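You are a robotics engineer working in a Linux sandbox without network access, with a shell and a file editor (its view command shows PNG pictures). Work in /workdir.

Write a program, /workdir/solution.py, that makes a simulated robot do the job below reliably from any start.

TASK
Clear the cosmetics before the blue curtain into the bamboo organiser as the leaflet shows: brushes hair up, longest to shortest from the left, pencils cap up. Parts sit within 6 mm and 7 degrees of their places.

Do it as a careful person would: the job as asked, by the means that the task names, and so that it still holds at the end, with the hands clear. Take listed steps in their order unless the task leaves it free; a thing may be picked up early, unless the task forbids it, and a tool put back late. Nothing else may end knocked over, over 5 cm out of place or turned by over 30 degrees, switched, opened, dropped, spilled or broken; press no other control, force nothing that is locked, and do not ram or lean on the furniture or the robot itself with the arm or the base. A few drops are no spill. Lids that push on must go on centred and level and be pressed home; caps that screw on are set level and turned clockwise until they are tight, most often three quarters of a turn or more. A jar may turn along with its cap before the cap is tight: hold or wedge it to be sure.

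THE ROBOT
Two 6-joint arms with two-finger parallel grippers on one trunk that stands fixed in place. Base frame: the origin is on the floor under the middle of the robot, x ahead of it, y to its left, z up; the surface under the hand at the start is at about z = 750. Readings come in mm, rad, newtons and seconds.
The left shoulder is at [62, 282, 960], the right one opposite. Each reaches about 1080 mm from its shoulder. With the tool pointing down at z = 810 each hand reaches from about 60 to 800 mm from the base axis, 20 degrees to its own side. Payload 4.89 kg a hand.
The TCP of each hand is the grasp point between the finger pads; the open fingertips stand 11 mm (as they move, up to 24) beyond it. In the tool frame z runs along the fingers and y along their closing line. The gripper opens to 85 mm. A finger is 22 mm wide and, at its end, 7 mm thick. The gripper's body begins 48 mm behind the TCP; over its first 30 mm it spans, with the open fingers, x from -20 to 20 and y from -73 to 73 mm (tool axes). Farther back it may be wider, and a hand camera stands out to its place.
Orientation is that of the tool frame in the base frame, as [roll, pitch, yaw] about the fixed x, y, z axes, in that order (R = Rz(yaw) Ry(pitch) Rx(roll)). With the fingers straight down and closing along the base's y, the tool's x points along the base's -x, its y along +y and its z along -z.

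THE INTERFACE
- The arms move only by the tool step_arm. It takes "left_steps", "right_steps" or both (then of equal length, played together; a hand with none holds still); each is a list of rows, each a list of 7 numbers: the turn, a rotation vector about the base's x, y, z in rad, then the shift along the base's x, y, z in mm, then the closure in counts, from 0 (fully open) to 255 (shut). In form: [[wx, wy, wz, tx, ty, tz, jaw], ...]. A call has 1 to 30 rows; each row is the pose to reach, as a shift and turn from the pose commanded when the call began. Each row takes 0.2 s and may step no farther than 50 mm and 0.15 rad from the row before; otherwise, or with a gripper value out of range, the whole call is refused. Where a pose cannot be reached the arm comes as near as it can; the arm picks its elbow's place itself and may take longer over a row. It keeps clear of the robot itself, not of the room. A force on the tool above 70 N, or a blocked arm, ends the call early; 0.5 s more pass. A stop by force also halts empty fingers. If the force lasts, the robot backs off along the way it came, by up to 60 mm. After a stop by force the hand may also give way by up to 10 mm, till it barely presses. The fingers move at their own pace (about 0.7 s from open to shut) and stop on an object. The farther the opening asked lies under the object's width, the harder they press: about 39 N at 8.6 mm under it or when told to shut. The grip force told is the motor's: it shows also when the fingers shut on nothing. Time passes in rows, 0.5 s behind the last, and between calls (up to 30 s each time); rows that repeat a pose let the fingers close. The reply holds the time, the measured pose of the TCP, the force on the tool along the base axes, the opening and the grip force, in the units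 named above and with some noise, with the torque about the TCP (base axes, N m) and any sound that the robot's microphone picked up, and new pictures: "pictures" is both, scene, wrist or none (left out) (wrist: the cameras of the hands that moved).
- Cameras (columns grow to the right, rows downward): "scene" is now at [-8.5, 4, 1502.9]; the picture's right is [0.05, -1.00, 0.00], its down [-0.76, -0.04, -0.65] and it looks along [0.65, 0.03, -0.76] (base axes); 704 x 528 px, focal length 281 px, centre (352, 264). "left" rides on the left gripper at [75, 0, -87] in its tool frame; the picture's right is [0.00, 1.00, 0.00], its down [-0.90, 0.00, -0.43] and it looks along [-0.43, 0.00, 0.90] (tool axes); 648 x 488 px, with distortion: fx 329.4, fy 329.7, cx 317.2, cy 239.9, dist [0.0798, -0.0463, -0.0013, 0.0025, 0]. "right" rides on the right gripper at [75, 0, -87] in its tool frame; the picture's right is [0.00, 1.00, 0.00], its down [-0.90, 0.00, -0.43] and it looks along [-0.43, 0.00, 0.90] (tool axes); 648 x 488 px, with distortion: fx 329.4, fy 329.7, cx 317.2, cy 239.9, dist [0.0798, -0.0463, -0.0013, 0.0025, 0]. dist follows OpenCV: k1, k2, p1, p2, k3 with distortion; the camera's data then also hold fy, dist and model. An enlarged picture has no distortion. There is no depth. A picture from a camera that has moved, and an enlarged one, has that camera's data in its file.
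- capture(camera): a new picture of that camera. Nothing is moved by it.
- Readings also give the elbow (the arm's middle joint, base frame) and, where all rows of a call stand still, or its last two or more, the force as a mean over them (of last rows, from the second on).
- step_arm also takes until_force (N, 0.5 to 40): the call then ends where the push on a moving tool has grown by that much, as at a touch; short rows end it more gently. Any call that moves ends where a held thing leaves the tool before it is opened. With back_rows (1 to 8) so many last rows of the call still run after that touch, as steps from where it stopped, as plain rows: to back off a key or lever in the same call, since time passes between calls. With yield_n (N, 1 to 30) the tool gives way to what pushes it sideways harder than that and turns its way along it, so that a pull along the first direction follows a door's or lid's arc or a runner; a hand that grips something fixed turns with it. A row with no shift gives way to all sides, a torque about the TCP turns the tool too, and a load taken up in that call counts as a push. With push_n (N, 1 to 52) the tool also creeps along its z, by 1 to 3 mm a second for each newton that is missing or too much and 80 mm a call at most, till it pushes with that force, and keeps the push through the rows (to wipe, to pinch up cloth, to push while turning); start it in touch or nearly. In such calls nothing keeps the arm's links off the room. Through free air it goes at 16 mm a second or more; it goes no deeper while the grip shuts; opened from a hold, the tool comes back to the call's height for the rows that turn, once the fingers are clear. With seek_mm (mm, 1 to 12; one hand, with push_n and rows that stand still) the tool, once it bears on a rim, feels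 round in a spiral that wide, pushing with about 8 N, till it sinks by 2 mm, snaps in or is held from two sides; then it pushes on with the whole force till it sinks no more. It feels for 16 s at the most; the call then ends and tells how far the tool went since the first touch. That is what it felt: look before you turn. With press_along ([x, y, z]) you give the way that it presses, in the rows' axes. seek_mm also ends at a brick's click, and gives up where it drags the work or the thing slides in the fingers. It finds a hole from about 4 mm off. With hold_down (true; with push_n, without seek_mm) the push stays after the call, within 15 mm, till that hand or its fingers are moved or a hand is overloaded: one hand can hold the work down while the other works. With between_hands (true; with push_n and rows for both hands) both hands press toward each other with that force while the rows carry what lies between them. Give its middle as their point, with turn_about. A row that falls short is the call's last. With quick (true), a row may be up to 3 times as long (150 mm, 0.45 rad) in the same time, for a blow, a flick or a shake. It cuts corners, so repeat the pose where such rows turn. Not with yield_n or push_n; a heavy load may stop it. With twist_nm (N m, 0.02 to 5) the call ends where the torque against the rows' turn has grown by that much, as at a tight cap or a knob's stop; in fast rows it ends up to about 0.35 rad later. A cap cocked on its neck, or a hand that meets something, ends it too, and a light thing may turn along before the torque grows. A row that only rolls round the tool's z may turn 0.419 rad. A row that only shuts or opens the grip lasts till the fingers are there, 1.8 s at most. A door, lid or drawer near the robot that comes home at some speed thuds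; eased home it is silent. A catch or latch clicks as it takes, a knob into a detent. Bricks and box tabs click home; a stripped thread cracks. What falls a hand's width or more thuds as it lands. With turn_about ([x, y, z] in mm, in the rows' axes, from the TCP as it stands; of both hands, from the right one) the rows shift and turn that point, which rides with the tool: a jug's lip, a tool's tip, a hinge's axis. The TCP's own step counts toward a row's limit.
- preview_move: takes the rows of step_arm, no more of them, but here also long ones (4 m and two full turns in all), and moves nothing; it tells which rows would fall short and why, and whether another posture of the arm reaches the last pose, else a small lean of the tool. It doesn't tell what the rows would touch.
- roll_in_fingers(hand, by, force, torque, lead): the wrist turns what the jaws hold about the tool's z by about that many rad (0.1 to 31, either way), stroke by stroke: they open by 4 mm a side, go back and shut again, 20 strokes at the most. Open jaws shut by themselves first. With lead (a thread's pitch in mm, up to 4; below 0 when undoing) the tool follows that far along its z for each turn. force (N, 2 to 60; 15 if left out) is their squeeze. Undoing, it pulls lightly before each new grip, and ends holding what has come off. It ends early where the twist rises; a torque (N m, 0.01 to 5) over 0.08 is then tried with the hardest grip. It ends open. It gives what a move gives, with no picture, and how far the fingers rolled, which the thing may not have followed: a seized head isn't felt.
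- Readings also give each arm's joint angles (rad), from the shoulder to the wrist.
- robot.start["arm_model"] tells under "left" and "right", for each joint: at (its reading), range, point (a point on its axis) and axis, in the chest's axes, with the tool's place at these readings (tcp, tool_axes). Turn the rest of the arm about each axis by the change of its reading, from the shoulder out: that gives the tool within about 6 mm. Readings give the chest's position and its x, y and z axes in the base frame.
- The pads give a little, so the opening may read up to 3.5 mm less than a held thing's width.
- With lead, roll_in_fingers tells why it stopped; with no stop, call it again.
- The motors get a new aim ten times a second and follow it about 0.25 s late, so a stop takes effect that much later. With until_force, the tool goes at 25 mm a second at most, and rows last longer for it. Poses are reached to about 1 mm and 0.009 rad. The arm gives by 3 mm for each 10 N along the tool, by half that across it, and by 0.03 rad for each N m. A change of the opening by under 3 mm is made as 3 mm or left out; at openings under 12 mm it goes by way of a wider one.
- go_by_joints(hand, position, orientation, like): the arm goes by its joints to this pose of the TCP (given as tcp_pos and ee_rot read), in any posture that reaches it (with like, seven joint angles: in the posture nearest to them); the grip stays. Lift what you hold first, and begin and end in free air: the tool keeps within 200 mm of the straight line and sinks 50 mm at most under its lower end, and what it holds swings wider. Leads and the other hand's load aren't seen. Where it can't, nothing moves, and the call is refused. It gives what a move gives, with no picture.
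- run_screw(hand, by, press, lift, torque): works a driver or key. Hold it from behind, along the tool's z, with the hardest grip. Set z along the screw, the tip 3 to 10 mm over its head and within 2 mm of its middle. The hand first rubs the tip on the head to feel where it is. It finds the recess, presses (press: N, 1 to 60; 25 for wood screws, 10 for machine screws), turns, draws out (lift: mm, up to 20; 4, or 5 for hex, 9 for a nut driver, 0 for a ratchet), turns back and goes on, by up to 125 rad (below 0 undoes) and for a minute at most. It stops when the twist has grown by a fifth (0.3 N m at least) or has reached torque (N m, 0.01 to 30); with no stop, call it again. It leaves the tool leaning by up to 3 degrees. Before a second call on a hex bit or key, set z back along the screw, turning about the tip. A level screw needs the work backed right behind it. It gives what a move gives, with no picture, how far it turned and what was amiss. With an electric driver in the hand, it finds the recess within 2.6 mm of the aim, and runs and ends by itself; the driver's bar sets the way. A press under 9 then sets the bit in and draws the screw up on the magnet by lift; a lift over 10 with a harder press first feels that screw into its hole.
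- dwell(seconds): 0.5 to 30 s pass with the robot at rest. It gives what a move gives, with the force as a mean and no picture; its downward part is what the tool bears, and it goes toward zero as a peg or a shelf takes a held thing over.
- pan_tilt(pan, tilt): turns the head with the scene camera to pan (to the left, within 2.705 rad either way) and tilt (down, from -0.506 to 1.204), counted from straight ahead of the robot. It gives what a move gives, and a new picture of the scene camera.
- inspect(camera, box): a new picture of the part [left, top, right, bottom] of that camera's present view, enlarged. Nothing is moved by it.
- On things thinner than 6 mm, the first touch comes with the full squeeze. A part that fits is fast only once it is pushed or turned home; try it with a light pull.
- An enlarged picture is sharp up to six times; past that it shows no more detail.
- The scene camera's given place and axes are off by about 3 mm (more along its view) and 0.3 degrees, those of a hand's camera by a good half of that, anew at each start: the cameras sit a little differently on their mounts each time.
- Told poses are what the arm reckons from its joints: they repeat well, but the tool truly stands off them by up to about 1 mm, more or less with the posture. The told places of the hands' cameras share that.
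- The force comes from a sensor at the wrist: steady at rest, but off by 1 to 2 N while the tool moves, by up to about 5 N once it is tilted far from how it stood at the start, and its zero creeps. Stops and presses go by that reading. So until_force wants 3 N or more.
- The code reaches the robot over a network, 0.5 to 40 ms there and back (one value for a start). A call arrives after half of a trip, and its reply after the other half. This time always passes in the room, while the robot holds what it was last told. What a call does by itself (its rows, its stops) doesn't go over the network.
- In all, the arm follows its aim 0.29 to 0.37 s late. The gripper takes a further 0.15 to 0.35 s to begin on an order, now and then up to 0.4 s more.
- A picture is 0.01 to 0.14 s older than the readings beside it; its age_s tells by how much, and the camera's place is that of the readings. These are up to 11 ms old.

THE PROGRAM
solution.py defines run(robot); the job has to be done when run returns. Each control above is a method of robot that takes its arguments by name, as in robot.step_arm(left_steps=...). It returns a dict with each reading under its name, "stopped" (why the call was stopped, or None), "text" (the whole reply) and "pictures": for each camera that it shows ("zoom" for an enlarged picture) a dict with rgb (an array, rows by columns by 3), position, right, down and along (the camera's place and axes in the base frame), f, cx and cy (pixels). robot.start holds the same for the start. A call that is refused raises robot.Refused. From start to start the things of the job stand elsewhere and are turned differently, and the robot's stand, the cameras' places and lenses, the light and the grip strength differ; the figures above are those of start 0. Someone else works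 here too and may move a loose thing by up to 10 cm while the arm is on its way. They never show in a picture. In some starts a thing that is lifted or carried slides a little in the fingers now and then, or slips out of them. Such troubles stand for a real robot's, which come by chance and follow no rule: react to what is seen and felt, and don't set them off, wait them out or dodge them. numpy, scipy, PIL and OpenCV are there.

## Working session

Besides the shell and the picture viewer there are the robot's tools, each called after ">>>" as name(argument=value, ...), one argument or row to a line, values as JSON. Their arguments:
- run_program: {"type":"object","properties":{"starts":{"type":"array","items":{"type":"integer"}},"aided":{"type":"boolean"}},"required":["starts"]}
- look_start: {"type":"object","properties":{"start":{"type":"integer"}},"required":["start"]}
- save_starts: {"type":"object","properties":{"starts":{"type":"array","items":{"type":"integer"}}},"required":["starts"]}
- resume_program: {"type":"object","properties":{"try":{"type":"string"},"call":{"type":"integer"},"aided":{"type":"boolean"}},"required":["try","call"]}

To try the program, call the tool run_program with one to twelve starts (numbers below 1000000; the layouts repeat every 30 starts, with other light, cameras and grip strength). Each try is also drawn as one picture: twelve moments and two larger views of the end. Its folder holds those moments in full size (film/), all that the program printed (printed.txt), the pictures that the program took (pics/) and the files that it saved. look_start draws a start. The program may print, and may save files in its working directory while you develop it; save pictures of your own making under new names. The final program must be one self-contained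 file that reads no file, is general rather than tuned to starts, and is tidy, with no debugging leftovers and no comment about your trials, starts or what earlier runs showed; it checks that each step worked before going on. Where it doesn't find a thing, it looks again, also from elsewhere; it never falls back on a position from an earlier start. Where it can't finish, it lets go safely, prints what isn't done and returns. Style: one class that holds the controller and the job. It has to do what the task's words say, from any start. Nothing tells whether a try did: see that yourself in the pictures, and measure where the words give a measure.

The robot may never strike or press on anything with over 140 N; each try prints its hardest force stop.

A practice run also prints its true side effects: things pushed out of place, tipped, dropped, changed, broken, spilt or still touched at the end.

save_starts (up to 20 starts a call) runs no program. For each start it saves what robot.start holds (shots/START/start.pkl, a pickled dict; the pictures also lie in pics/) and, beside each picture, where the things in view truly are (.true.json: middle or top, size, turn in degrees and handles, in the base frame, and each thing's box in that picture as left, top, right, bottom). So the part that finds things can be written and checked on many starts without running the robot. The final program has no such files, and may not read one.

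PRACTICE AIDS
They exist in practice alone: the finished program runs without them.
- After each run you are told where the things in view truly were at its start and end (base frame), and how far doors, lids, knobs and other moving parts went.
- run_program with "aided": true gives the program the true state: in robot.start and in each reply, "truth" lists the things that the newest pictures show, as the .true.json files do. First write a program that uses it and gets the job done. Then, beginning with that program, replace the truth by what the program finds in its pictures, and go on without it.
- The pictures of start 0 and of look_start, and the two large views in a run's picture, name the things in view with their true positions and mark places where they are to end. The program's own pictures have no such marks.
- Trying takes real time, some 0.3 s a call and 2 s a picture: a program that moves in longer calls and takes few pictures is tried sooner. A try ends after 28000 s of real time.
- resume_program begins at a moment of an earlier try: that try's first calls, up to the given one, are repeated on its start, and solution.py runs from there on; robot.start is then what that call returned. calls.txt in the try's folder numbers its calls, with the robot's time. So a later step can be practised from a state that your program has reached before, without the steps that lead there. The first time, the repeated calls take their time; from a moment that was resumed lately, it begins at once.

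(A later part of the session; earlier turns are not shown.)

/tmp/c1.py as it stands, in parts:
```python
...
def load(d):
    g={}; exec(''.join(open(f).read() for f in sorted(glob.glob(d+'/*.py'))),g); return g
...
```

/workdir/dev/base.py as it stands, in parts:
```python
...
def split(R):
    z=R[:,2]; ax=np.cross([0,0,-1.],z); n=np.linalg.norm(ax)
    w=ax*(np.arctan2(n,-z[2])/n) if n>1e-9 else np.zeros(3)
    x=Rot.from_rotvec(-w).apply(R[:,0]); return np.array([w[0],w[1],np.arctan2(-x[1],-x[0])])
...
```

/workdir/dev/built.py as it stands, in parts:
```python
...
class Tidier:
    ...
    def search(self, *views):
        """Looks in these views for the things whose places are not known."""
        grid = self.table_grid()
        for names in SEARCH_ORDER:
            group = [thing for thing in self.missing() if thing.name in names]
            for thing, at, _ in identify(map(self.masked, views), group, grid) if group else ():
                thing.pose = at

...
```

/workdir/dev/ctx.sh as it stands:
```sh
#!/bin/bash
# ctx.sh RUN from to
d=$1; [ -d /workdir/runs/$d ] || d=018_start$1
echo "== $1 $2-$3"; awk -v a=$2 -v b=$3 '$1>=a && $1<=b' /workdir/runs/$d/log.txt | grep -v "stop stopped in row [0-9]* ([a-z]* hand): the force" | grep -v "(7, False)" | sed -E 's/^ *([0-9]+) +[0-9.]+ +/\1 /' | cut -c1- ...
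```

View /workdir/pics/a.png

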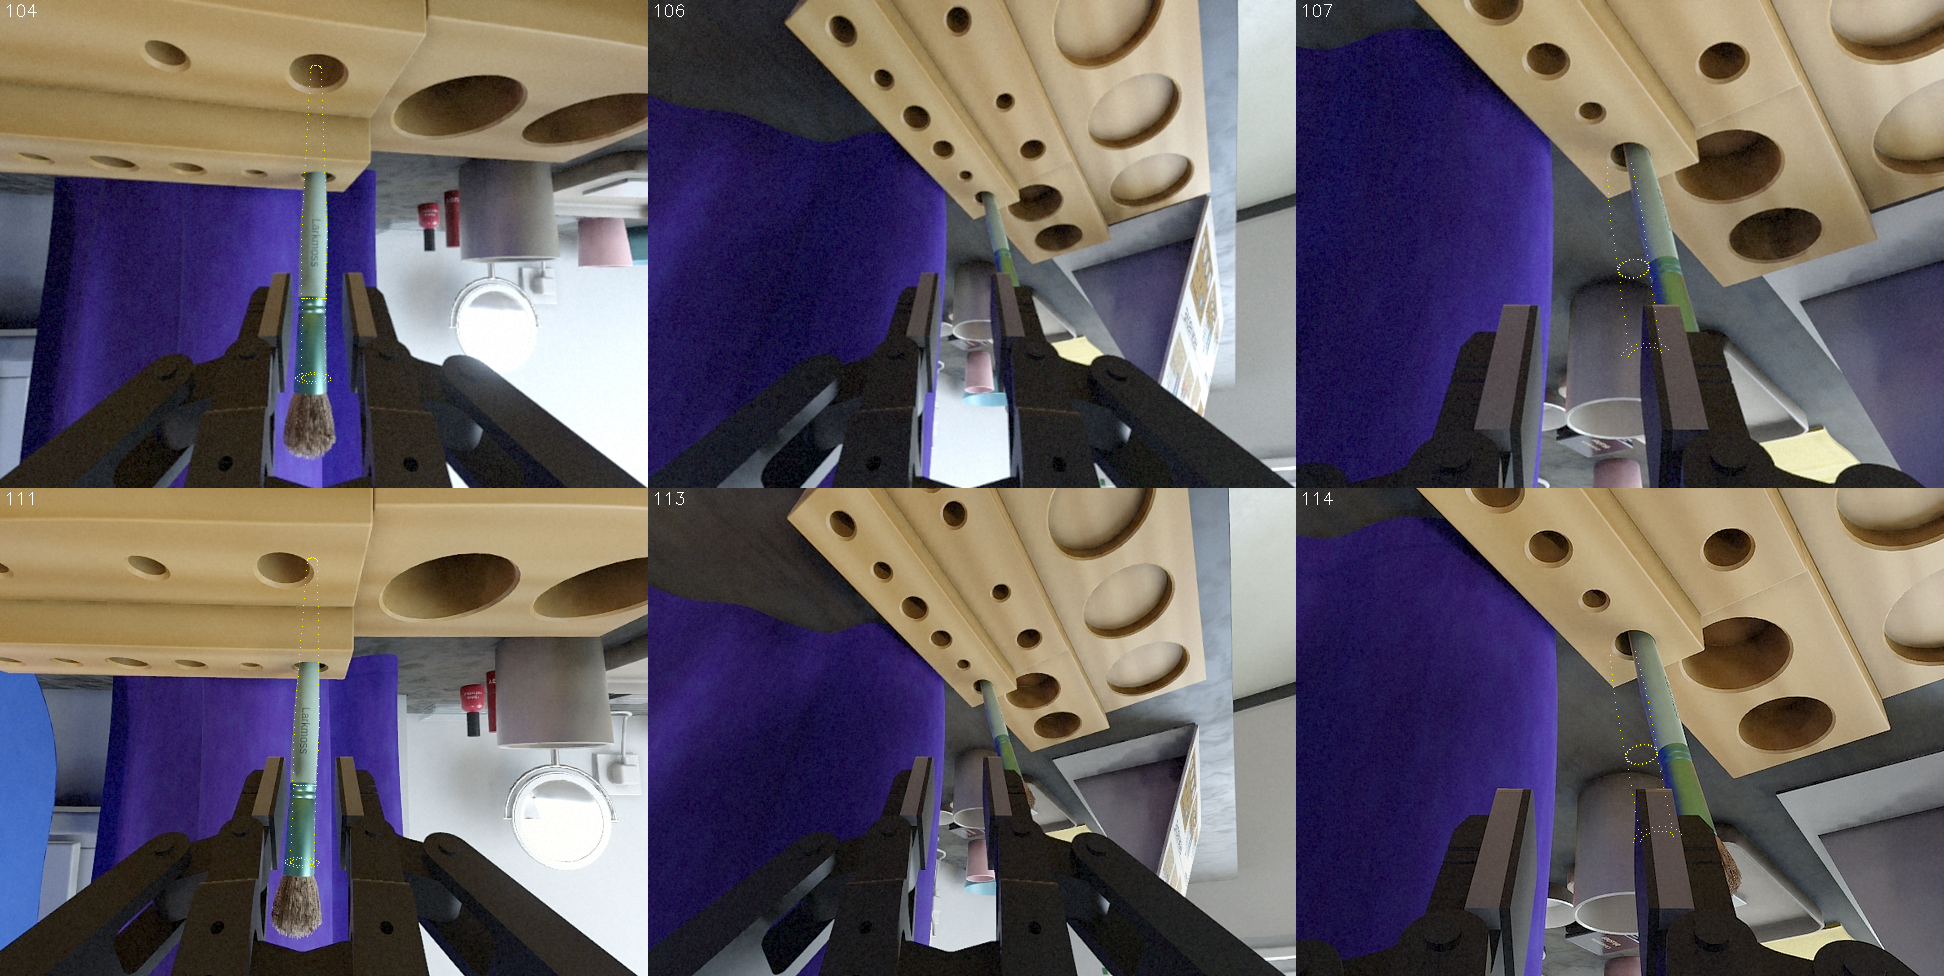

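```bash
cd /workdir; dev/ctx.sh 029_start239 533 870 150 | grep -v -E "organiser \[|fit_resting .*(1.5, False)|feel \((4.5|2.5|1.2|4.0)" | cut -c1-150
```

```text
== 029_start239 533-870
533 INSERT lotion pump bottle False w 49.3 63.7
533 no lane lotion pump bottle
537 HELD lotion pump bottle foot [6.  2.8 4.7] swing 4 tilt 4 true 0 score 0.53
541 LAY_DOWN lotion pump bottle None w 63.4 63.7
541 PUT_ASIDE lotion pump bottle None w 63.4 63.7
564 MEASURE_ORGANISER  True w 63.4 63.7
568 search 1 found [] missing []
570 fit_resting lotion pump bottle (8, True) d [ 0.2 -0.4  0. ] score 0.35 share 0.51 true-est [-0.3  1.1 35.5] tilt 0 yaw -26.0
570 LOSE lotion pump bottle
577 scan found []
577 search 3 found [] missing ['lotion pump bottle']
577 SURVEY  None w 85.3 85.3
581 search 1 found [] missing ['lotion pump bottle']
588 scan found []
588 search 3 found [] missing ['lotion pump bottle']
588 SURVEY  None w 85.3 85.3
592 search 1 found [] missing ['lotion pump bottle']
598 scan found []
598 search 3 found [] missing ['lotion pump bottle']
598 SURVEY  None w 85.3 85.3
602 search 1 found [] missing ['lotion pump bottle']
608 scan found []
608 search 3 found [] missing ['lotion pump bottle']
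608 SURVEY  None w 85.3 85.3
611 fit_resting lotion pump bottle (2.5, False) d [-2.2  0.6  0. ] score 0.18 share 1.00 true-est [ -69.3 -221.8   29.8] tilt 0 yaw -26.0
611 fit_leaning lotion pump bottle  d [-2.2  0.6  0. ] score 0.18 share 1.00 true-est [ -69.3 -221.8   29.8] tilt 0 yaw -26.0
613 fit_resting lotion pump bottle (2.5, False) d [-1.3  1.6  0. ] score 0.13 share 1.00 true-est [ -70.4 -222.5   29.8] tilt 0 yaw -26.0
613 fit_leaning lotion pump bottle  d [-1.3  1.6  0. ] score 0.13 share 1.00 true-est [ -70.4 -222.5   29.8] tilt 0 yaw -26.0
615 fit_resting lotion pump bottle (2.5, False) d [-0.7  1.2  0. ] score 0.16 share 1.00 true-est [ -70.8 -222.1   29.8] tilt 0 yaw -26.0
615 fit_leaning lotion pump bottle  d [-0.7  1.2  0. ] score 0.16 share 1.00 true-est [ -70.8 -222.1   29.8] tilt 0 yaw -26.0
615 LOSE lotion pump bottle
615 CHECK_HOLES  None w 85.3 85.3
619 search 1 found [] missing ['lotion pump bottle']
626 scan found []
626 search 3 found [] missing ['lotion pump bottle']
626 SURVEY  None w 85.3 85.3
630 search 1 found [] missing ['lotion pump bottle']
637 scan found []
637 search 3 found [] missing ['lotion pump bottle']
637 SURVEY  None w 85.3 85.3
641 search 1 found [] missing ['lotion pump bottle']
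647 scan found []
647 search 3 found [] missing ['lotion pump bottle']
647 SURVEY  None w 85.3 85.3
651 search 1 found [] missing ['lotion pump bottle']
657 scan found []
657 search 3 found [] missing ['lotion pump bottle']
657 SURVEY  None w 85.3 85.3
660 fit_resting lotion pump bottle (2.5, False) d [-0.8  1.4  0. ] score 0.19 share 1.00 true-est [ -70.8 -222.2   29.8] tilt 0 yaw -26.0
660 fit_leaning lotion pump bottle  d [-0.8  1.4  0. ] score 0.19 share 1.00 true-est [ -70.8 -222.2   29.8] tilt 0 yaw -26.0
662 fit_resting lotion pump bottle (2.5, False) d [-2.6 -1.1  0. ] score 0.13 share 1.00 true-est [ -68.5 -220.2   29.8] tilt 0 yaw -26.0
662 fit_leaning lotion pump bottle  d [-2.6 -1.1  0. ] score 0.13 share 1.00 true-est [ -68.5 -220.2   29.8] tilt 0 yaw -26.0
664 fit_resting lotion pump bottle (2.5, False) d [-1.9  2.2  0. ] score 0.17 share 1.00 true-est [ -69.8 -223.3   29.8] tilt 0 yaw -26.0
664 fit_leaning lotion pump bottle  d [-1.9  2.2  0. ] score 0.17 share 1.00 true-est [ -69.8 -223.3   29.8] tilt 0 yaw -26.0
664 LOSE lotion pump bottle
664 CHECK_HOLES  None w 85.3 85.3
668 search 1 found [] missing ['lotion pump bottle']
675 scan found []
675 search 3 found [] missing ['lotion pump bottle']
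675 SURVEY  None w 85.3 85.3
675 PLAN face cream jar -> ('face cream jar', 'left', 'room 5.3 gap 85', array([ 757.7, -135.9,  794. ,   49.7,   14.2,   -0. ]), None) 0.1s
679 fit_resting face cream jar (8, False) d [-0.1  0.1  0. ] score 0.74 share 0.86 true-est [-0.6 -0.2 -4.5] tilt 0 yaw -71.0
684 GRASP face cream jar True w 72.4 85.3
704 INSERT face cream jar False w 72.4 85.3
706 not at left [ 2.4 -2.6 12.6] [581.9 -80.  814.   49.7  14.2   0. ]
707 not at left [0.  0.9 6.8] [581.9 -80.  814.   49.7  14.2   0. ]
708 not at left [2.5 0.2 6.1] [581.9 -80.  814.   49.7  14.2   0. ]
713 LAY_DOWN face cream jar None w 85.3 85.3
713 PUT_ASIDE face cream jar None w 85.3 85.3
736 MEASURE_ORGANISER  True w 85.3 85.3
740 fit_resting face cream jar (3, False) d [0.7 1.5 0. ] score 0.25 share 1.00 true-est [-66.5  23.6  11.5] tilt 89 yaw -101.0
740 LOSE face cream jar
740 search 1 found [] missing ['lotion pump bottle', 'face cream jar']
747 scan found []
747 search 3 found [] missing ['lotion pump bottle', 'face cream jar']
747 SURVEY  None w 85.3 85.3
751 search 1 found [] missing ['lotion pump bottle', 'face cream jar']
758 scan found []
758 search 3 found ['face cream jar'] missing ['lotion pump bottle']
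761 fit_resting face cream jar (8, True) d [-8.4  6.1  0. ] score 0.40 share 1.00 true-est [-12.4   1.5  11.5] tilt 89 yaw -101.0
761 fit_resting face cream jar (8, True) d [0. 0. 0.] score 0.40 share 1.00 true-est [-12.4   1.5  11.5] tilt 89 yaw -101.0
764 fit_resting face cream jar (8, True) d [-1.2  2.6  0. ] score 0.34 share 1.00 true-est [-19.7   4.9  11.5] tilt 89 yaw -101.0
764 LOSE face cream jar
764 SURVEY  None w 85.3 85.3
768 search 1 found [] missing ['lotion pump bottle', 'face cream jar']
774 scan found []
774 search 3 found [] missing ['lotion pump bottle', 'face cream jar']
774 SURVEY  None w 85.3 85.3
778 search 1 found [] missing ['lotion pump bottle', 'face cream jar']
784 scan found []
784 search 3 found ['face cream jar'] missing ['lotion pump bottle']
787 fit_resting face cream jar (8, True) d [ 6.5 -0.2  0. ] score 0.54 share 1.00 true-est [ 4.6 -1.8 11.5] tilt 89 yaw -101.0
790 fit_resting face cream jar (8, True) d [-3.8  1.9  0. ] score 0.44 share 1.00 true-est [14.8 -4.  11.5] tilt 89 yaw -101.0
794 fit_resting face cream jar (8, True) d [ 5.7 -2.5  0. ] score 0.48 share 1.00 true-est [ 5.4  0.4 11.5] tilt 89 yaw -101.0
797 fit_resting face cream jar (8, True) d [-0.5 -8.2  0. ] score 0.39 share 0.96 true-est [11.6  6.1 11.5] tilt 89 yaw -101.0
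797 fit_resting face cream jar (8, True) d [ 0.  -0.3  0. ] score 0.39 share 0.96 true-est [11.6  6.4 11.5] tilt 89 yaw -101.0
798 SURVEY  None w 85.3 85.3
801 fit_resting face cream jar (8, True) d [5.8 0.  0. ] score 0.53 share 1.00 true-est [ 5.2 -2.  11.5] tilt 89 yaw -101.0
804 fit_resting face cream jar (8, True) d [-4.1  3.1  0. ] score 0.45 share 1.00 true-est [15.1 -5.2 11.5] tilt 89 yaw -101.0
808 fit_resting face cream jar (8, True) d [ 5.4 -2.9  0. ] score 0.49 share 1.00 true-est [ 5.6  0.9 11.5] tilt 89 yaw -101.0
811 fit_resting face cream jar (8, True) d [-1.5 -8.4  0. ] score 0.39 share 0.96 true-est [12.6  6.4 11.5] tilt 89 yaw -101.0
811 fit_resting face cream jar (8, True) d [0. 0. 0.] score 0.39 share 0.96 true-est [12.6  6.4 11.5] tilt 89 yaw -101.0
812 PLAN face cream jar -> ('face cream jar', 'left', 'room 8.0 gap 85', array([505., -53., 790.,   0.,  -0.,   0.]), None) 0.2s
815 fit_resting face cream jar (8, True) d [ 0.8 -8.6  0. ] score 0.33 share 1.00 true-est [10.3  6.5 11.5] tilt 89 yaw -101.0
815 fit_resting face cream jar (8, True) d [0. 0. 0.] score 0.33 share 1.00 true-est [10.3  6.5 11.5] tilt 89 yaw -101.0
815 LOSE face cream jar
815 GRASP face cream jar False w 85.3 85.3
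819 search 1 found [] missing ['lotion pump bottle', 'face cream jar']
826 scan found []
826 search 3 found [] missing ['lotion pump bottle', 'face cream jar']
826 SURVEY  None w 85.3 85.3
830 search 1 found [] missing ['lotion pump bottle', 'face cream jar']
837 scan found []
837 search 3 found [] missing ['lotion pump bottle', 'face cream jar']
837 SURVEY  None w 85.3 85.3
841 search 1 found [] missing ['lotion pump bottle', 'face cream jar']
847 scan found []
847 search 3 found [] missing ['lotion pump bottle', 'face cream jar']
847 SURVEY  None w 85.3 85.3
851 search 1 found [] missing ['lotion pump bottle', 'face cream jar']
857 scan found []
857 search 3 found [] missing ['lotion pump bottle', 'face cream jar']
857 SURVEY  None w 85.3 85.3
860 fit_resting face cream jar (2.5, False) d [ 1.  -0.4  0. ] score 0.13 share 0.48 true-est [ -49.7 -348.7    5.8] tilt 89 yaw -101.0
860 fit_leaning face cream jar  d [ 1.  -0.4  0. ] score 0.13 share 0.48 true-est [ -49.7 -348.7    5.8] tilt 89 yaw -101.0
862 fit_resting face cream jar (2.5, False) d [-2.7 -3.6  0. ] score 0.23 share 0.35 true-est [ -45.5 -346.3    5.8] tilt 89 yaw -101.0
862 fit_leaning face cream jar  d [-2.7 -3.6  0. ] score 0.23 share 0.35 true-est [ -45.5 -346.3    5.8] tilt 89 yaw -101.0
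864 fit_resting face cream jar (2.5, False) d [0.  0.3 0. ] score 0.09 share 1.00 true-est [ -48.9 -349.6    5.8] tilt 89 yaw -101.0
864 fit_leaning face cream jar  d [0.  0.3 0. ] score 0.09 share 1.00 true-est [ -48.9 -349.6    5.8] tilt 89 yaw -101.0
864 LOSE face cream jar
864 CHECK_HOLES  None w 85.3 85.3
868 search 1 found [] missing ['lotion pump bottle', 'face cream jar']
```

```bash
cd /workdir; export OMP_NUM_THREADS=1; cat > dev/q7.py <<'E'
import glob,pickle,numpy as np,re
n=0; moved=[]
for d in sorted(glob.glob('/workdir/runs/0[12][0-9]_*')):
    try: rec=pickle.load(open(d+'/rec.pkl','rb'))
    except Exception: continue
    if int(d.split('/')[-1][:3])<17: continue
    last={}; touched=set(); n+=1
    log=open(d+'/log.txt').read().split('\n')
    grasps=[(int(l.split()[0]),m[1]) for l in log for m in [re.search(r'GRASP ([a-z ]+) (True|False)',l)] if m]
    for r in rec:
        if r['kind']!='pic' or not r.get('truth'): continue
        T=r['truth']; T=T.get('things') if isinstance(T,dict) else T
        for x in T:
            c=np.array(x['centre']); k=x['name']
            if k in last and np.linalg.norm(c-last[k][1])>12 and not any(g[1] in k and g[0]<=r['n'] and g[0]>=last[k][0]-30 for g in grasps) and ' lid' not in k and ' cap' not in k:
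                moved.append((d[-12:],k,last[k][0],r['n'],(c-last[k][1]).round().tolist()))
            last[k]=(r['n'],c)
print(n,len(moved))
for m in moved: print(m)
E
python3 dev/q7.py | cut -c1-120 | head -70
```

```text
106 73
('/018_start27', 'lotion pump', 1652, 1659, [115.0, 797.0, 53.0])
('/018_start27', 'lotion pump', 1659, 1666, [0.0, -1.0, -47.0])
('/018_start28', 'powder brush', 314, 326, [-69.0, -496.0, -157.0])
('/018_start28', 'powder brush', 364, 376, [-66.0, -494.0, -156.0])
('s/018_start9', 'bamboo organiser', 976, 988, [3.0, 36.0, 0.0])
('s/018_start9', 'face cream jar', 976, 988, [18.0, 39.0, 0.0])
('s/018_start9', 'eyeliner pen', 961, 988, [-4.0, 37.0, 0.0])
('s/018_start9', 'powder brush', 976, 988, [7.0, 22.0, 0.0])
('s/018_start9', 'eyeliner brush', 976, 988, [0.0, 29.0, 0.0])
('s/018_start9', 'eyebrow brush', 976, 988, [-5.0, 26.0, 0.0])
('s/018_start9', 'blush brush', 976, 988, [-9.0, 31.0, 0.0])
('s/018_start9', 'lip brush', 976, 988, [-19.0, 24.0, 0.0])
('s/018_start9', 'eyeshadow brush', 976, 988, [-15.0, 28.0, 0.0])
('s/018_start9', 'eyebrow pencil', 617, 993, [-10.0, 34.0, 0.0])
('s/018_start9', 'lip liner', 617, 993, [-14.0, 34.0, 0.0])
('s/018_start9', 'face powder jar', 1120, 1126, [-28.0, 26.0, 0.0])
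('s/018_start9', 'lip balm', 961, 1126, [2.0, 31.0, 0.0])
('/019_start72', 'foundation bottle', 439, 452, [-5.0, 44.0, -10.0])
('/019_start75', 'lip brush', 130, 145, [-22.0, 112.0, 0.0])
('/019_start75', 'lip brush', 146, 155, [65.0, 495.0, 170.0])
('/019_start75', 'lip brush', 155, 162, [4.0, 1.0, -92.0])
('/019_start75', 'eyeliner brush', 222, 239, [-100.0, -24.0, 0.0])
('/019_start75', 'eyeliner brush', 257, 265, [131.0, 187.0, 149.0])
('/019_start75', 'eyeliner brush', 265, 272, [66.0, 9.0, -108.0])
('022_start122', 'lotion pump', 460, 477, [-200.0, 388.0, 0.0])
('022_start122', 'lotion pump', 477, 485, [89.0, 412.0, 58.0])
('022_start122', 'lotion pump', 485, 492, [-1.0, 0.0, -52.0])
('022_start125', 'lotion pump', 445, 462, [-199.0, 359.0, 0.0])
('022_start125', 'lotion pump', 462, 469, [82.0, 409.0, 58.0])
('022_start133', 'lotion pump', 415, 432, [7.0, 419.0, 0.0])
('022_start133', 'lotion pump', 432, 439, [86.0, 385.0, 57.0])
('024_start125', 'powder brush', 120, 127, [2.0, 0.0, -79.0])
('025_start152', 'powder brush', 122, 129, [0.0, 1.0, -78.0])
('025_start152', 'lotion pump', 496, 513, [-199.0, 390.0, 0.0])
('025_start152', 'lotion pump', 513, 521, [85.0, 408.0, 57.0])
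('025_start152', 'lotion pump', 521, 528, [-1.0, 1.0, -51.0])
('025_start156', 'powder brush', 122, 129, [0.0, 0.0, -78.0])
('025_start158', 'lotion pump', 382, 398, [-177.0, 419.0, 0.0])
('025_start158', 'lotion pump', 398, 405, [92.0, 393.0, 37.0])
('025_start158', 'lotion pump', 424, 451, [-16.0, -6.0, 24.0])
('025_start158', 'lotion pump', 451, 458, [1.0, -1.0, -52.0])
('025_start159', 'powder brush', 115, 122, [1.0, 0.0, -78.0])
('028_start192', 'lotion pump', 416, 423, [-187.0, 454.0, 19.0])
('028_start192', 'lotion pump', 423, 433, [-2.0, 0.0, -19.0])
('028_start192', 'lotion pump', 433, 440, [85.0, 385.0, 57.0])
('028_start196', 'powder brush', 113, 120, [-11.0, -3.0, -79.0])
('028_start196', 'powder brush', 123, 129, [12.0, 2.0, 78.0])
('028_start196', 'powder brush', 129, 136, [0.0, 0.0, -78.0])
('028_start196', 'powder brush', 139, 145, [-1.0, 0.0, 77.0])
('028_start196', 'powder brush', 145, 152, [-12.0, -1.0, -78.0])
('028_start201', 'lotion pump', 468, 493, [104.0, 335.0, 58.0])
('029_start234', 'powder brush', 120, 127, [0.0, 1.0, -78.0])
('029_start239', 'bamboo organiser', 498, 509, [-22.0, -151.0, 0.0])
('029_start239', 'toner bottle', 498, 509, [3.0, -163.0, 0.0])
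('029_start239', 'lip balm', 498, 509, [-24.0, -156.0, 0.0])
('029_start239', 'eyeliner pen', 498, 509, [-34.0, -155.0, 0.0])
('029_start239', 'lip liner', 498, 509, [-49.0, -150.0, 0.0])
('029_start239', 'powder brush', 498, 509, [-19.0, -177.0, 0.0])
('029_start239', 'eyeliner brush', 498, 509, [-29.0, -164.0, 0.0])
('029_start239', 'eyebrow brush', 498, 509, [-35.0, -165.0, 0.0])
('029_start239', 'blush brush', 498, 509, [-42.0, -165.0, 0.0])
('029_start239', 'lip brush', 498, 509, [-51.0, -159.0, 0.0])
('029_start239', 'eyeshadow brush', 487, 509, [-58.0, -163.0, -1.0])
('029_start239', 'eyebrow pencil', 498, 515, [-46.0, -155.0, 0.0])
('029_start239', 'lotion pump', 480, 585, [-200.0, 387.0, 46.0])
('029_start239', 'lotion pump bottle', 680, 688, [-20.0, -108.0, -93.0])
('029_start239', 'lotion pump bottle', 688, 715, [29.0, -7.0, 0.0])
('029_start239', 'lotion pump', 680, 879, [-6.0, -200.0, -179.0])
('029_start239', 'face cream jar', 880, 887, [7084.0, -297.0, -60766.0])
```

```bash
cd /workdir; sed -n '/^def outline/,/^def tint_maps/p' src/ca_see.py; dev/ctx.sh 029_start238 112 162 150 | grep -v "(1.5, False)"
```

```text
def outline(thing, eye):
    """The edges that a thing shows to an eye in its own frame: middles and vectors."""
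    rings, lines = thing.mesh
    onward = np.roll(rings, -1, 1)
    normals = np.cross(onward[:-1] - rings[1:], onward[1:] - rings[:-1])
    faces = (normals * (eye - rings[1:])).sum(-1) > 0
    across = (faces[1:] != faces[:-1]) | (faces[1:] & lines[:, None])
    pieces = [np.stack([rings[1:-1], onward[1:-1]], 2)[across][::2 if thing.lies else 1]]
    for k, j in zip(*np.nonzero(faces != np.roll(faces, 1, 1))):
        count = int(np.linalg.norm(rings[k + 1, j] - rings[k, j]) / 4) + 2
        line = np.linspace(rings[k, j], rings[k + 1, j], count)
        pieces.append(np.stack([line[:-1], line[1:]], 1))
    pieces = np.concatenate(pieces)
    points = pieces.mean(1)
    lowest = thing.depth if thing.stowed else -1
    seen = (points[:, 2] > lowest) & (points[:, 2] < thing.firm + 0.1)
    for ring in rings[1:-1]:
        share = (ring[0, 2] - points[:, 2]) / (eye[2] - points[:, 2] + 1e-6)
        crossing = points[:, :2] + share[:, None] * (eye[:2] - points[:, :2])
        inner = np.linalg.norm(ring[:, :2], axis=1).min()
        seen &= (share < 1e-3) | (share > 1) | (np.linalg.norm(crossing, axis=1) > inner - 0.3)
    return points[seen], (pieces[:, 1] - pieces[:, 0])[seen]


def edge_scores(view, thing, poses):
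    """For each pose, how well the thing's outline lies on edges (0 to 1); the share in view."""
    centre = poses[len(poses) // 2]
    points, vectors = outline(thing, carry(np.linalg.inv(centre), view.eye))
    along = project(view, carry(centre, points + vectors / 2)) - project(
        view, carry(centre, points - vectors / 2))
    weights = np.linalg.norm(along, axis=1)
    tx, ty = unit(along).T
    pixels = project(view, carry(poses, points))
    edges = sample(view.edges, pixels)
    across = (edges * np.column_stack([ty * ty, -2 * tx * ty, tx * tx])).sum(-1)
    strength = np.sqrt(np.maximum(2 * across - edges[..., 0] - edges[..., 2], 0))
    free = sample(view.free, pixels)
    seen = free[len(poses) // 2] @ weights
    evidence = (strength / (strength + 0.06) - PRESENT) * free  # what is hidden tells nothing
    return PRESENT + evidence @ weights / max(seen, 0.2 * weights.sum()), seen / weights.sum()


def fit_outline(view, thing, pose_of, *stages):
    """Searches the parameters of pose_of (in mm), within the spans of one stage after the other.

    Returns the pose with the best outline, its score and the share of the outline in view.
    """
    reach = np.max(stages, 0).astype(float)
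    best = np.zeros(len(reach))
    distance = np.linalg.norm(middle(thing, pose_of(best[None])[0]) - view.eye)
    step = max(1.3 * distance / view.fx, 0.55)
    rounds = [(np.array(spans), step) for spans in stages]
    rounds += [(np.minimum(reach, step), step / 2), (np.minimum(reach, step / 3), step / 6)]
    for spans, step in rounds:
        axes = [step * np.arange(-count, count + 1) for count in np.ceil(spans / step - 1e-6)]
        trials = best + np.array(list(itertools.product(*axes)))
        scores, share = edge_scores(view, thing, pose_of(trials))
        pick = np.argmax(scores - 0.01 * ((trials / (reach + 1e-6)) ** 2).sum(1))
        best = trials[pick]
    return pose_of(best[None])[0], scores[pick], share


class Thing:
    """One of the cosmetics: its row of THINGS, and what is known of it now."""

    square, lobes, turns, slant = False, 0.0, 0, ()
    rest = seam = ferrule = nozzle = lean = None

    def __init__(self, name):
        self.name, self.looks = name, THINGS[name]['parts']
        vars(self).update(THINGS[name])
        self.length, self.lies, self.mesh = self.parts[-1][0], self.rest is not None, mesh(self)
        self.tall = self.length > 100 and not self.lies
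        self.firm = self.looks[-2 if 'brush' in name else -1][0]  # where a brush's hair begins
        self.depth = self.hole[2] - FLOOR
        self.pose = None  # where it rests, if that is known
        self.held = None  # its pose in the tool frame while it is carried
        self.measured = False  # whether a hand's camera has made out its place and turn
        self.stowed = False
        self.decoys = []  # places where something else was taken for it


def tint_maps(view, grid):
== 029_start238 112-162
115 feel (4.5, 4.0) False left to go [ 0.6 -0.3  1.3] F [-0.2  0.2  3.1]
116 feel (0.8,) True left to go [ 0.7 -0.3  8.4] F [ 0.3 -0.3  1.4]
118 GRASP eyeliner brush False w 15.2 85.1
124 search 1 found [] missing ['eyeshadow brush']
126 fit_resting eyeliner brush (8, True) d [ 0.  -2.7  0.7] score 0.59 share 1.00 true-est [ -8.4 -16.5   0.4] tilt 89 yaw -36.0
127 ferrule_width eyeliner brush 0.0
129 fit_resting eyeliner brush (8, True) d [ 0.  -1.   1.3] score 0.55 share 1.00 true-est [ -7.2 -15.1   0.4] tilt 89 yaw -36.0
130 ferrule_width eyeliner brush 0.0
133 fit_resting eyeliner brush (8, True) d [ 0.  -0.2  0. ] score 0.63 share 1.00 true-est [ -8.  -13.9   0.4] tilt 89 yaw -36.0
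134 ferrule_width eyeliner brush 0.0
136 fit_resting eyeliner brush (8, True) d [0.  1.6 1.2] score 0.65 share 1.00 true-est [ -6.1 -12.8   0.4] tilt 89 yaw -36.0
137 ferrule_width eyeliner brush 0.0
137 LOSE eyeliner brush
145 scan found []
145 search 3 found ['eyeliner brush'] missing ['eyeshadow brush']
148 fit_resting eyeliner brush (8, True) d [ 0. -0. -0.] score 0.62 share 0.96 true-est [ 1.3 -0.3  0.4] tilt 89 yaw -36.0
149 ferrule_width eyeliner brush 4.4
149 SURVEY  None w 85.1 85.1
149 PLAN eyeliner brush -> ('eyeliner brush', 'left', 'room 8.0 gap 16', array([746.2,  39.5, 777.2, 137.6, -28.5,   0. ]), None) 0.1s
152 fit_resting eyeliner brush (8, False) d [-0.  -0.3  0. ] score 0.64 share 0.97 true-est [ 0.9 -0.7  0.4] tilt 89 yaw -36.0
156 feel (4.5, 4.0) False left to go [-0.1 -0.2  1.1] F [-0.4 -1.9  3.3]
157 feel (0.8,) True left to go [-0.1 -0.2  7.2] F [-0.4 -1.2  0.4]
159 GRASP eyeliner brush False w 14.7 85.1
```

```bash
cd /workdir; wc -l src/*.py; cat src/k_handle.py
```

```text
  160 src/a_tables.py
   88 src/b_geom.py
  486 src/ca_see.py
  101 src/cb_organiser.py
  239 src/d_body.py
   69 src/e_plan.py
   46 src/g_class.py
  215 src/h_planner.py
   80 src/i_move.py
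  263 src/j_look.py
  256 src/k_handle.py
 2003 total

    # ------------------------------------------------------------ handling

    def holds(self, side, thing):
        """Whether the fingers are shut on the part of the thing that they are meant to hold."""
        return max(0.85 * girth(thing) - 5, 1) < self.width(side) < girth(thing) + 3

    def is_empty(self, side):
        """Whether the fingers shut on nothing."""
        self.set_gap(side, 0)
        return self.width(side) < 1

    def has_swung(self, side, thing):
        """Whether a tall bottle has moved in the fingers. If so, notes how and lifts it clear."""
        if not thing.tall:
            return False
        tool = self.tool(side)
        at, score, _ = fit_held(self.view(side), thing, tool)
        if score < PRESENT + 0.08 or near(at, tool @ thing.held, 14, 0.15):
            return False
        thing.held = np.linalg.inv(tool) @ at
        self.rise(side, 25)
        return True

    def height_over(self, side, tool):
        return self.tool(side)[2, 3] - tool[2, 3]

    def rise(self, side, height):
        return self.glide(side, shifted(self.tool(side), height * UP), step=25)

    def aim(self, thing, grip):
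        """Takes a last look from above the grip. Returns the tool pose to grip at, or None."""
        side, planned = grip.side, thing.pose
        above = shifted(grip.tool, look_height(thing) * UP)
        wide = 85 if clearance(side, above, 85, self.obstacles())[0] > 3 else grip.gap
        if not self.travel(side, above, gap=wide):
            return None
        if abs(self.width(side) - wide) > 4:
            self.set_gap(side, wide)
        view = self.view(side)
        if thing.tall and thing.measured:  # a look from the side can only confirm the place
            at, score, _ = fit_resting(self.masked(view, thing), thing, thing.pose, 8, False)
            thing.measured = score > PRESENT and near(at, thing.pose, 5, 0.1)
        else:
            thing.measured = self.measure(side, view, thing)
        if not thing.measured:
            return None
        self.drop_absent(view, [other for other in self.loose() if other is not thing
                                and np.linalg.norm(middle(other) - grip.tool[:3, 3]) < 170])
        tool = grip_options(thing, thing.pose, grip.to_stand)[0][grip.index]
        room = clearance(side, tool, grip.gap, self.obstacles(thing)[1:], lifts=(0, 25, 60))[0]
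        as_planned = near(tool, grip.tool, 10, 0.17) and near(thing.pose, planned, 30, 0.17)
        return tool if as_planned and room > -0.5 and not self.doubtful else None

    def grasp(self, thing, grip):
        """Takes a thing into the hand. Returns whether it is held."""
        side, tool = grip.side, self.aim(thing, grip)
        if tool is None:
            return False
        height = self.height_over(side, tool)
        self.glide(side, shifted(tool, height * UP), gap=grip.gap)
        self.set_gap(side, grip.gap)
        free = not self.feel_down(side, shifted(tool, 3 * thing.lies * UP), 4.5, 4.0)
        if free and thing.lies:  # the fingertips find the table and stay just off it
            self.feel_down(side, shifted(tool, -4 * UP), 0.8)
            free = self.height_over(side, tool) < 1.5
            self.rise(side, 0.8)
        if free:
            self.set_gap(side, 0)
            if self.holds(side, thing):
                thing.held, thing.pose, thing.stowed = np.linalg.inv(tool) @ thing.pose, None, False
                return True
            self.set_gap(side, grip.gap)
        self.rise(side, height)
        thing.measured, self.doubtful = False, True
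        return False

    def let_go(self, side, thing, gap):
        """Opens the fingers on a thing that rests, and notes where it was left."""
        thing.pose, thing.held = self.tool(side) @ thing.held, None
        self.set_gap(side, gap)

    def lay_down(self, thing, grip, spot):
        """Sets the held thing down at a free spot."""
        side, held, there = grip.side, thing.held, False
        for _ in range(4):
            if not self.holds(side, thing):
                if self.is_empty(side):
                    return self.lose(thing)
                if thing.held is held:  # it has slid down and hangs by a thinner part
                    sag = thing.length - thing.grip[0] + 20
                    thing.held, there = held @ pose((0, 0, -sag)), False
                    self.rise(side, sag)
            above = shifted(spot @ np.linalg.inv(thing.held), 20 * UP)
            there = there or self.travel(side, above, thing)
        if thing.held is held and self.has_swung(side, thing):
            return self.put_aside(thing, grip, spot)
        tool = spot @ np.linalg.inv(held)
        foot = shifted(self.tool(side), -self.height_over(side, tool) * UP)
        if not self.feel_down(side, shifted(foot, 5 * UP), 2.5, 4.0):
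            self.feel_down(side, shifted(foot, -5 * UP), 0.8)
        self.rise(side, 0.6)
        thing.measured = abs(self.height_over(side, tool)) < 3 and not thing.tall
        self.let_go(side, thing, grip.gap)
        self.rise(side, 60)
        thing.pose = spot
        if not there:
            self.lose(thing)

    def put_aside(self, thing, grip, last_resort):
        """Sets the held thing down where there is room to take it up afresh."""
        solids = self.obstacles(thing)
        spots = np.array(self.free_spots(thing, last_resort, solids) + [last_resort])
        index = next(self.open_spots(grip, spots @ np.linalg.inv(thing.held), solids), -1)
        self.lay_down(thing, grip, spots[index])

    def look_at_hole(self, thing):
        """Checks from above a hole that the organiser has not moved, or follows it if by little."""
        view = self.view('left')
        hide_thing(view, thing, self.tool('left') @ thing.held)
        site, _, support = fit_organiser([self.masked(view, organiser=False)], self.site,
                                         (1, 1, 0, 0.004), 0, (3, 2, 1.5))
        if support > 0.4 and not near(site, self.site, 2, 0.015):
            self.move_site(site)
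        self.site_known = support > 0.2
        return self.site_known

    def insert(self, thing):
        """Lowers the held thing into its hole and lets go. Returns whether it got there."""
        (tool, room), rim = self.seating(thing, thing.held, self.obstacles(thing)), thing.depth
        grip = np.linalg.inv(self.site) @ tool
        above = shifted(tool, (rim + 18) * UP)
        if (room < -3 or not self.travel('left', above, thing) or self.has_swung('left', thing)
                or not self.look_at_hole(thing)):
            return False
        # Height, step and force for passing the rim, going down the hole, and finding its bottom.
        stages = (rim - 6, 1.2, 4.0), (min(rim - 7, 7), 4.0, 7.0), (-8, 0.8, 3.0)
        for nudge in NUDGES:
            tool = shifted(self.site @ grip, nudge)
            above = shifted(tool, (rim + 12) * UP)
            if not (self.holds('left', thing) and self.glide('left', above, step=6)):
                return False
            for height, step, force in stages:
                if self.feel_down('left', shifted(tool, height * UP), step, force):
                    break
            if self.height_over('left', tool) < 0.55 * rim and self.holds('left', thing):
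                self.let_go('left', thing, opening(thing, True))
                return True
            self.glide('left', above, step=10)
        self.site_known = False
        return False

    def withdraw(self, thing):
        """Draws the open hand back from a thing in its hole, and checks how it stands there."""
        self.glide('left', drawn_back(thing, self.tool('left')), step=12)
        thing.stowed, front, foot = True, self.view('left'), self.seat(thing)[:3, 3]
        place, yaw, tilt = LEAN_STAND
        if not self.stands_in_hole(thing, front):
            self.check_holes([thing])
        elif thing.lean and self.travel('left', tool_pose(foot + place, yaw, tilt)):
            aside = self.zoom('left', self.view('left'), surroundings(thing, thing.pose))
            aside = self.masked(aside, thing)
            at, score, _ = fit_leaning(aside, thing, thing.pose, foot - front.eye)
            thing.pose = at if score > PRESENT else thing.pose
        if thing.stowed and thing.nozzle:
            thing.measured = False
            self.examine(thing)
            if thing.stowed and thing.pose[:3, 0] @ self.seat(thing)[:3, 0] < np.cos(0.07):
                thing.stowed = False

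    def lift_out(self, thing, held):
        """Takes a brush out of its hole, held much as it was set there. Returns whether it did."""
        gap, height = opening(thing, True), thing.depth + 18
        tip = pose((0, 0, fingertip(gap)))
        holds = [tip @ pose(turn=(0, -steeper, 0)) @ np.linalg.inv(tip) @ held
                 for steeper in (0, 0.15, 0.3)]
        options = list(itertools.product(holds, (0, -0.2, 0.2, -0.4, 0.4)))
        tools = [thing.pose @ spin(yaw) @ np.linalg.inv(hold) for hold, yaw in options]
        room = clearance('left', tools, gap, self.obstacles(thing), lifts=(0, height / 2, height))
        for k in np.argsort(-np.minimum(room, SNUG), kind='stable'):
            back = drawn_back(thing, tools[k])
            if room[k] > -1.5 and self.travel('left', back, gap=gap):
                if self.feel_down('left', tools[k], 4.0, 4.0):
                    self.glide('left', back, step=12)
                    break
                self.set_gap('left', 0)
                thing.held, thing.pose, thing.stowed = options[k][0], None, False
                self.glide('left', shifted(tools[k], height * UP), step=8)
                return True
        return False

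    def set_in(self, thing, grip):
        """Sets the held thing into its hole, and a brush anew while it comes to lean too far."""
        origin = grip.tool @ thing.held
        for leniency in 1.0, 1.1, 1.2, 1.3, 1.3, 1.4, 1.5, np.inf:
            held = thing.held
            if not self.insert(thing):
                return self.put_aside(thing, grip, origin)
            self.withdraw(thing)
            leans = thing.stowed and thing.lean and tilt_of(thing.pose) > leniency * thing.lean
            if not (leans and self.lift_out(thing, held)):
                return

    def stow(self, thing):
        """Gets one thing into its hole, clearing the way to it if need be."""
        self.failed, self.cramped, thing.decoys = {'left': [], 'right': []}, False, []
        for _ in range(12):
            if thing.stowed or not (self.site_known or self.measure_organiser()):
                return
            if not self.locate(thing):
                return
            move = self.next_move(thing)
            if not move:
                self.cramped = True
                move = self.next_move(thing)
            if not move:
                return
            load, grip, spot = move[:3]
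            if not self.grasp(load, grip):
                self.failed[grip.side].append(grip.tool)
            elif spot is None:
                self.set_in(load, grip)
            else:
                self.lay_down(load, grip, spot)

    def let_down(self):
        """Lowers whatever a hand still holds until it rests, and lets go of it."""
        for side in SIDES:
            if self.gap[side] == 0 and not self.is_empty(side):
                tool = self.tool(side)
                self.feel_down(side, shifted(tool, (TABLE - tool[2, 3]) * UP), 2.0)
                self.set_gap(side, min(self.width(side) + 14, 85))
                self.rise(side, 60)

    def work(self):
        """Does the job, going over it once more if the last look finds something amiss."""
        try:
            self.draw_back()
            for _ in range(2):
                for _, tier in itertools.groupby(self.things, lambda thing: thing.depth):
                    for thing in list(tier) * 2:
                        self.stow(thing)
                if self.site_known:
                    self.check_holes([thing for thing in self.things if thing.stowed])
                if all(thing.stowed for thing in self.things):
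                    break
        except self.robot.Refused as refusal:
            print('The robot refused a move:', refusal)
            self.let_down()
        self.park('right', 'left')
        left = [thing.name for thing in self.things if not thing.stowed]
        print('Not done: ' + ', '.join(left) if left else 'All is in the organiser.')


def run(robot):
    Tidier(robot).work()
```

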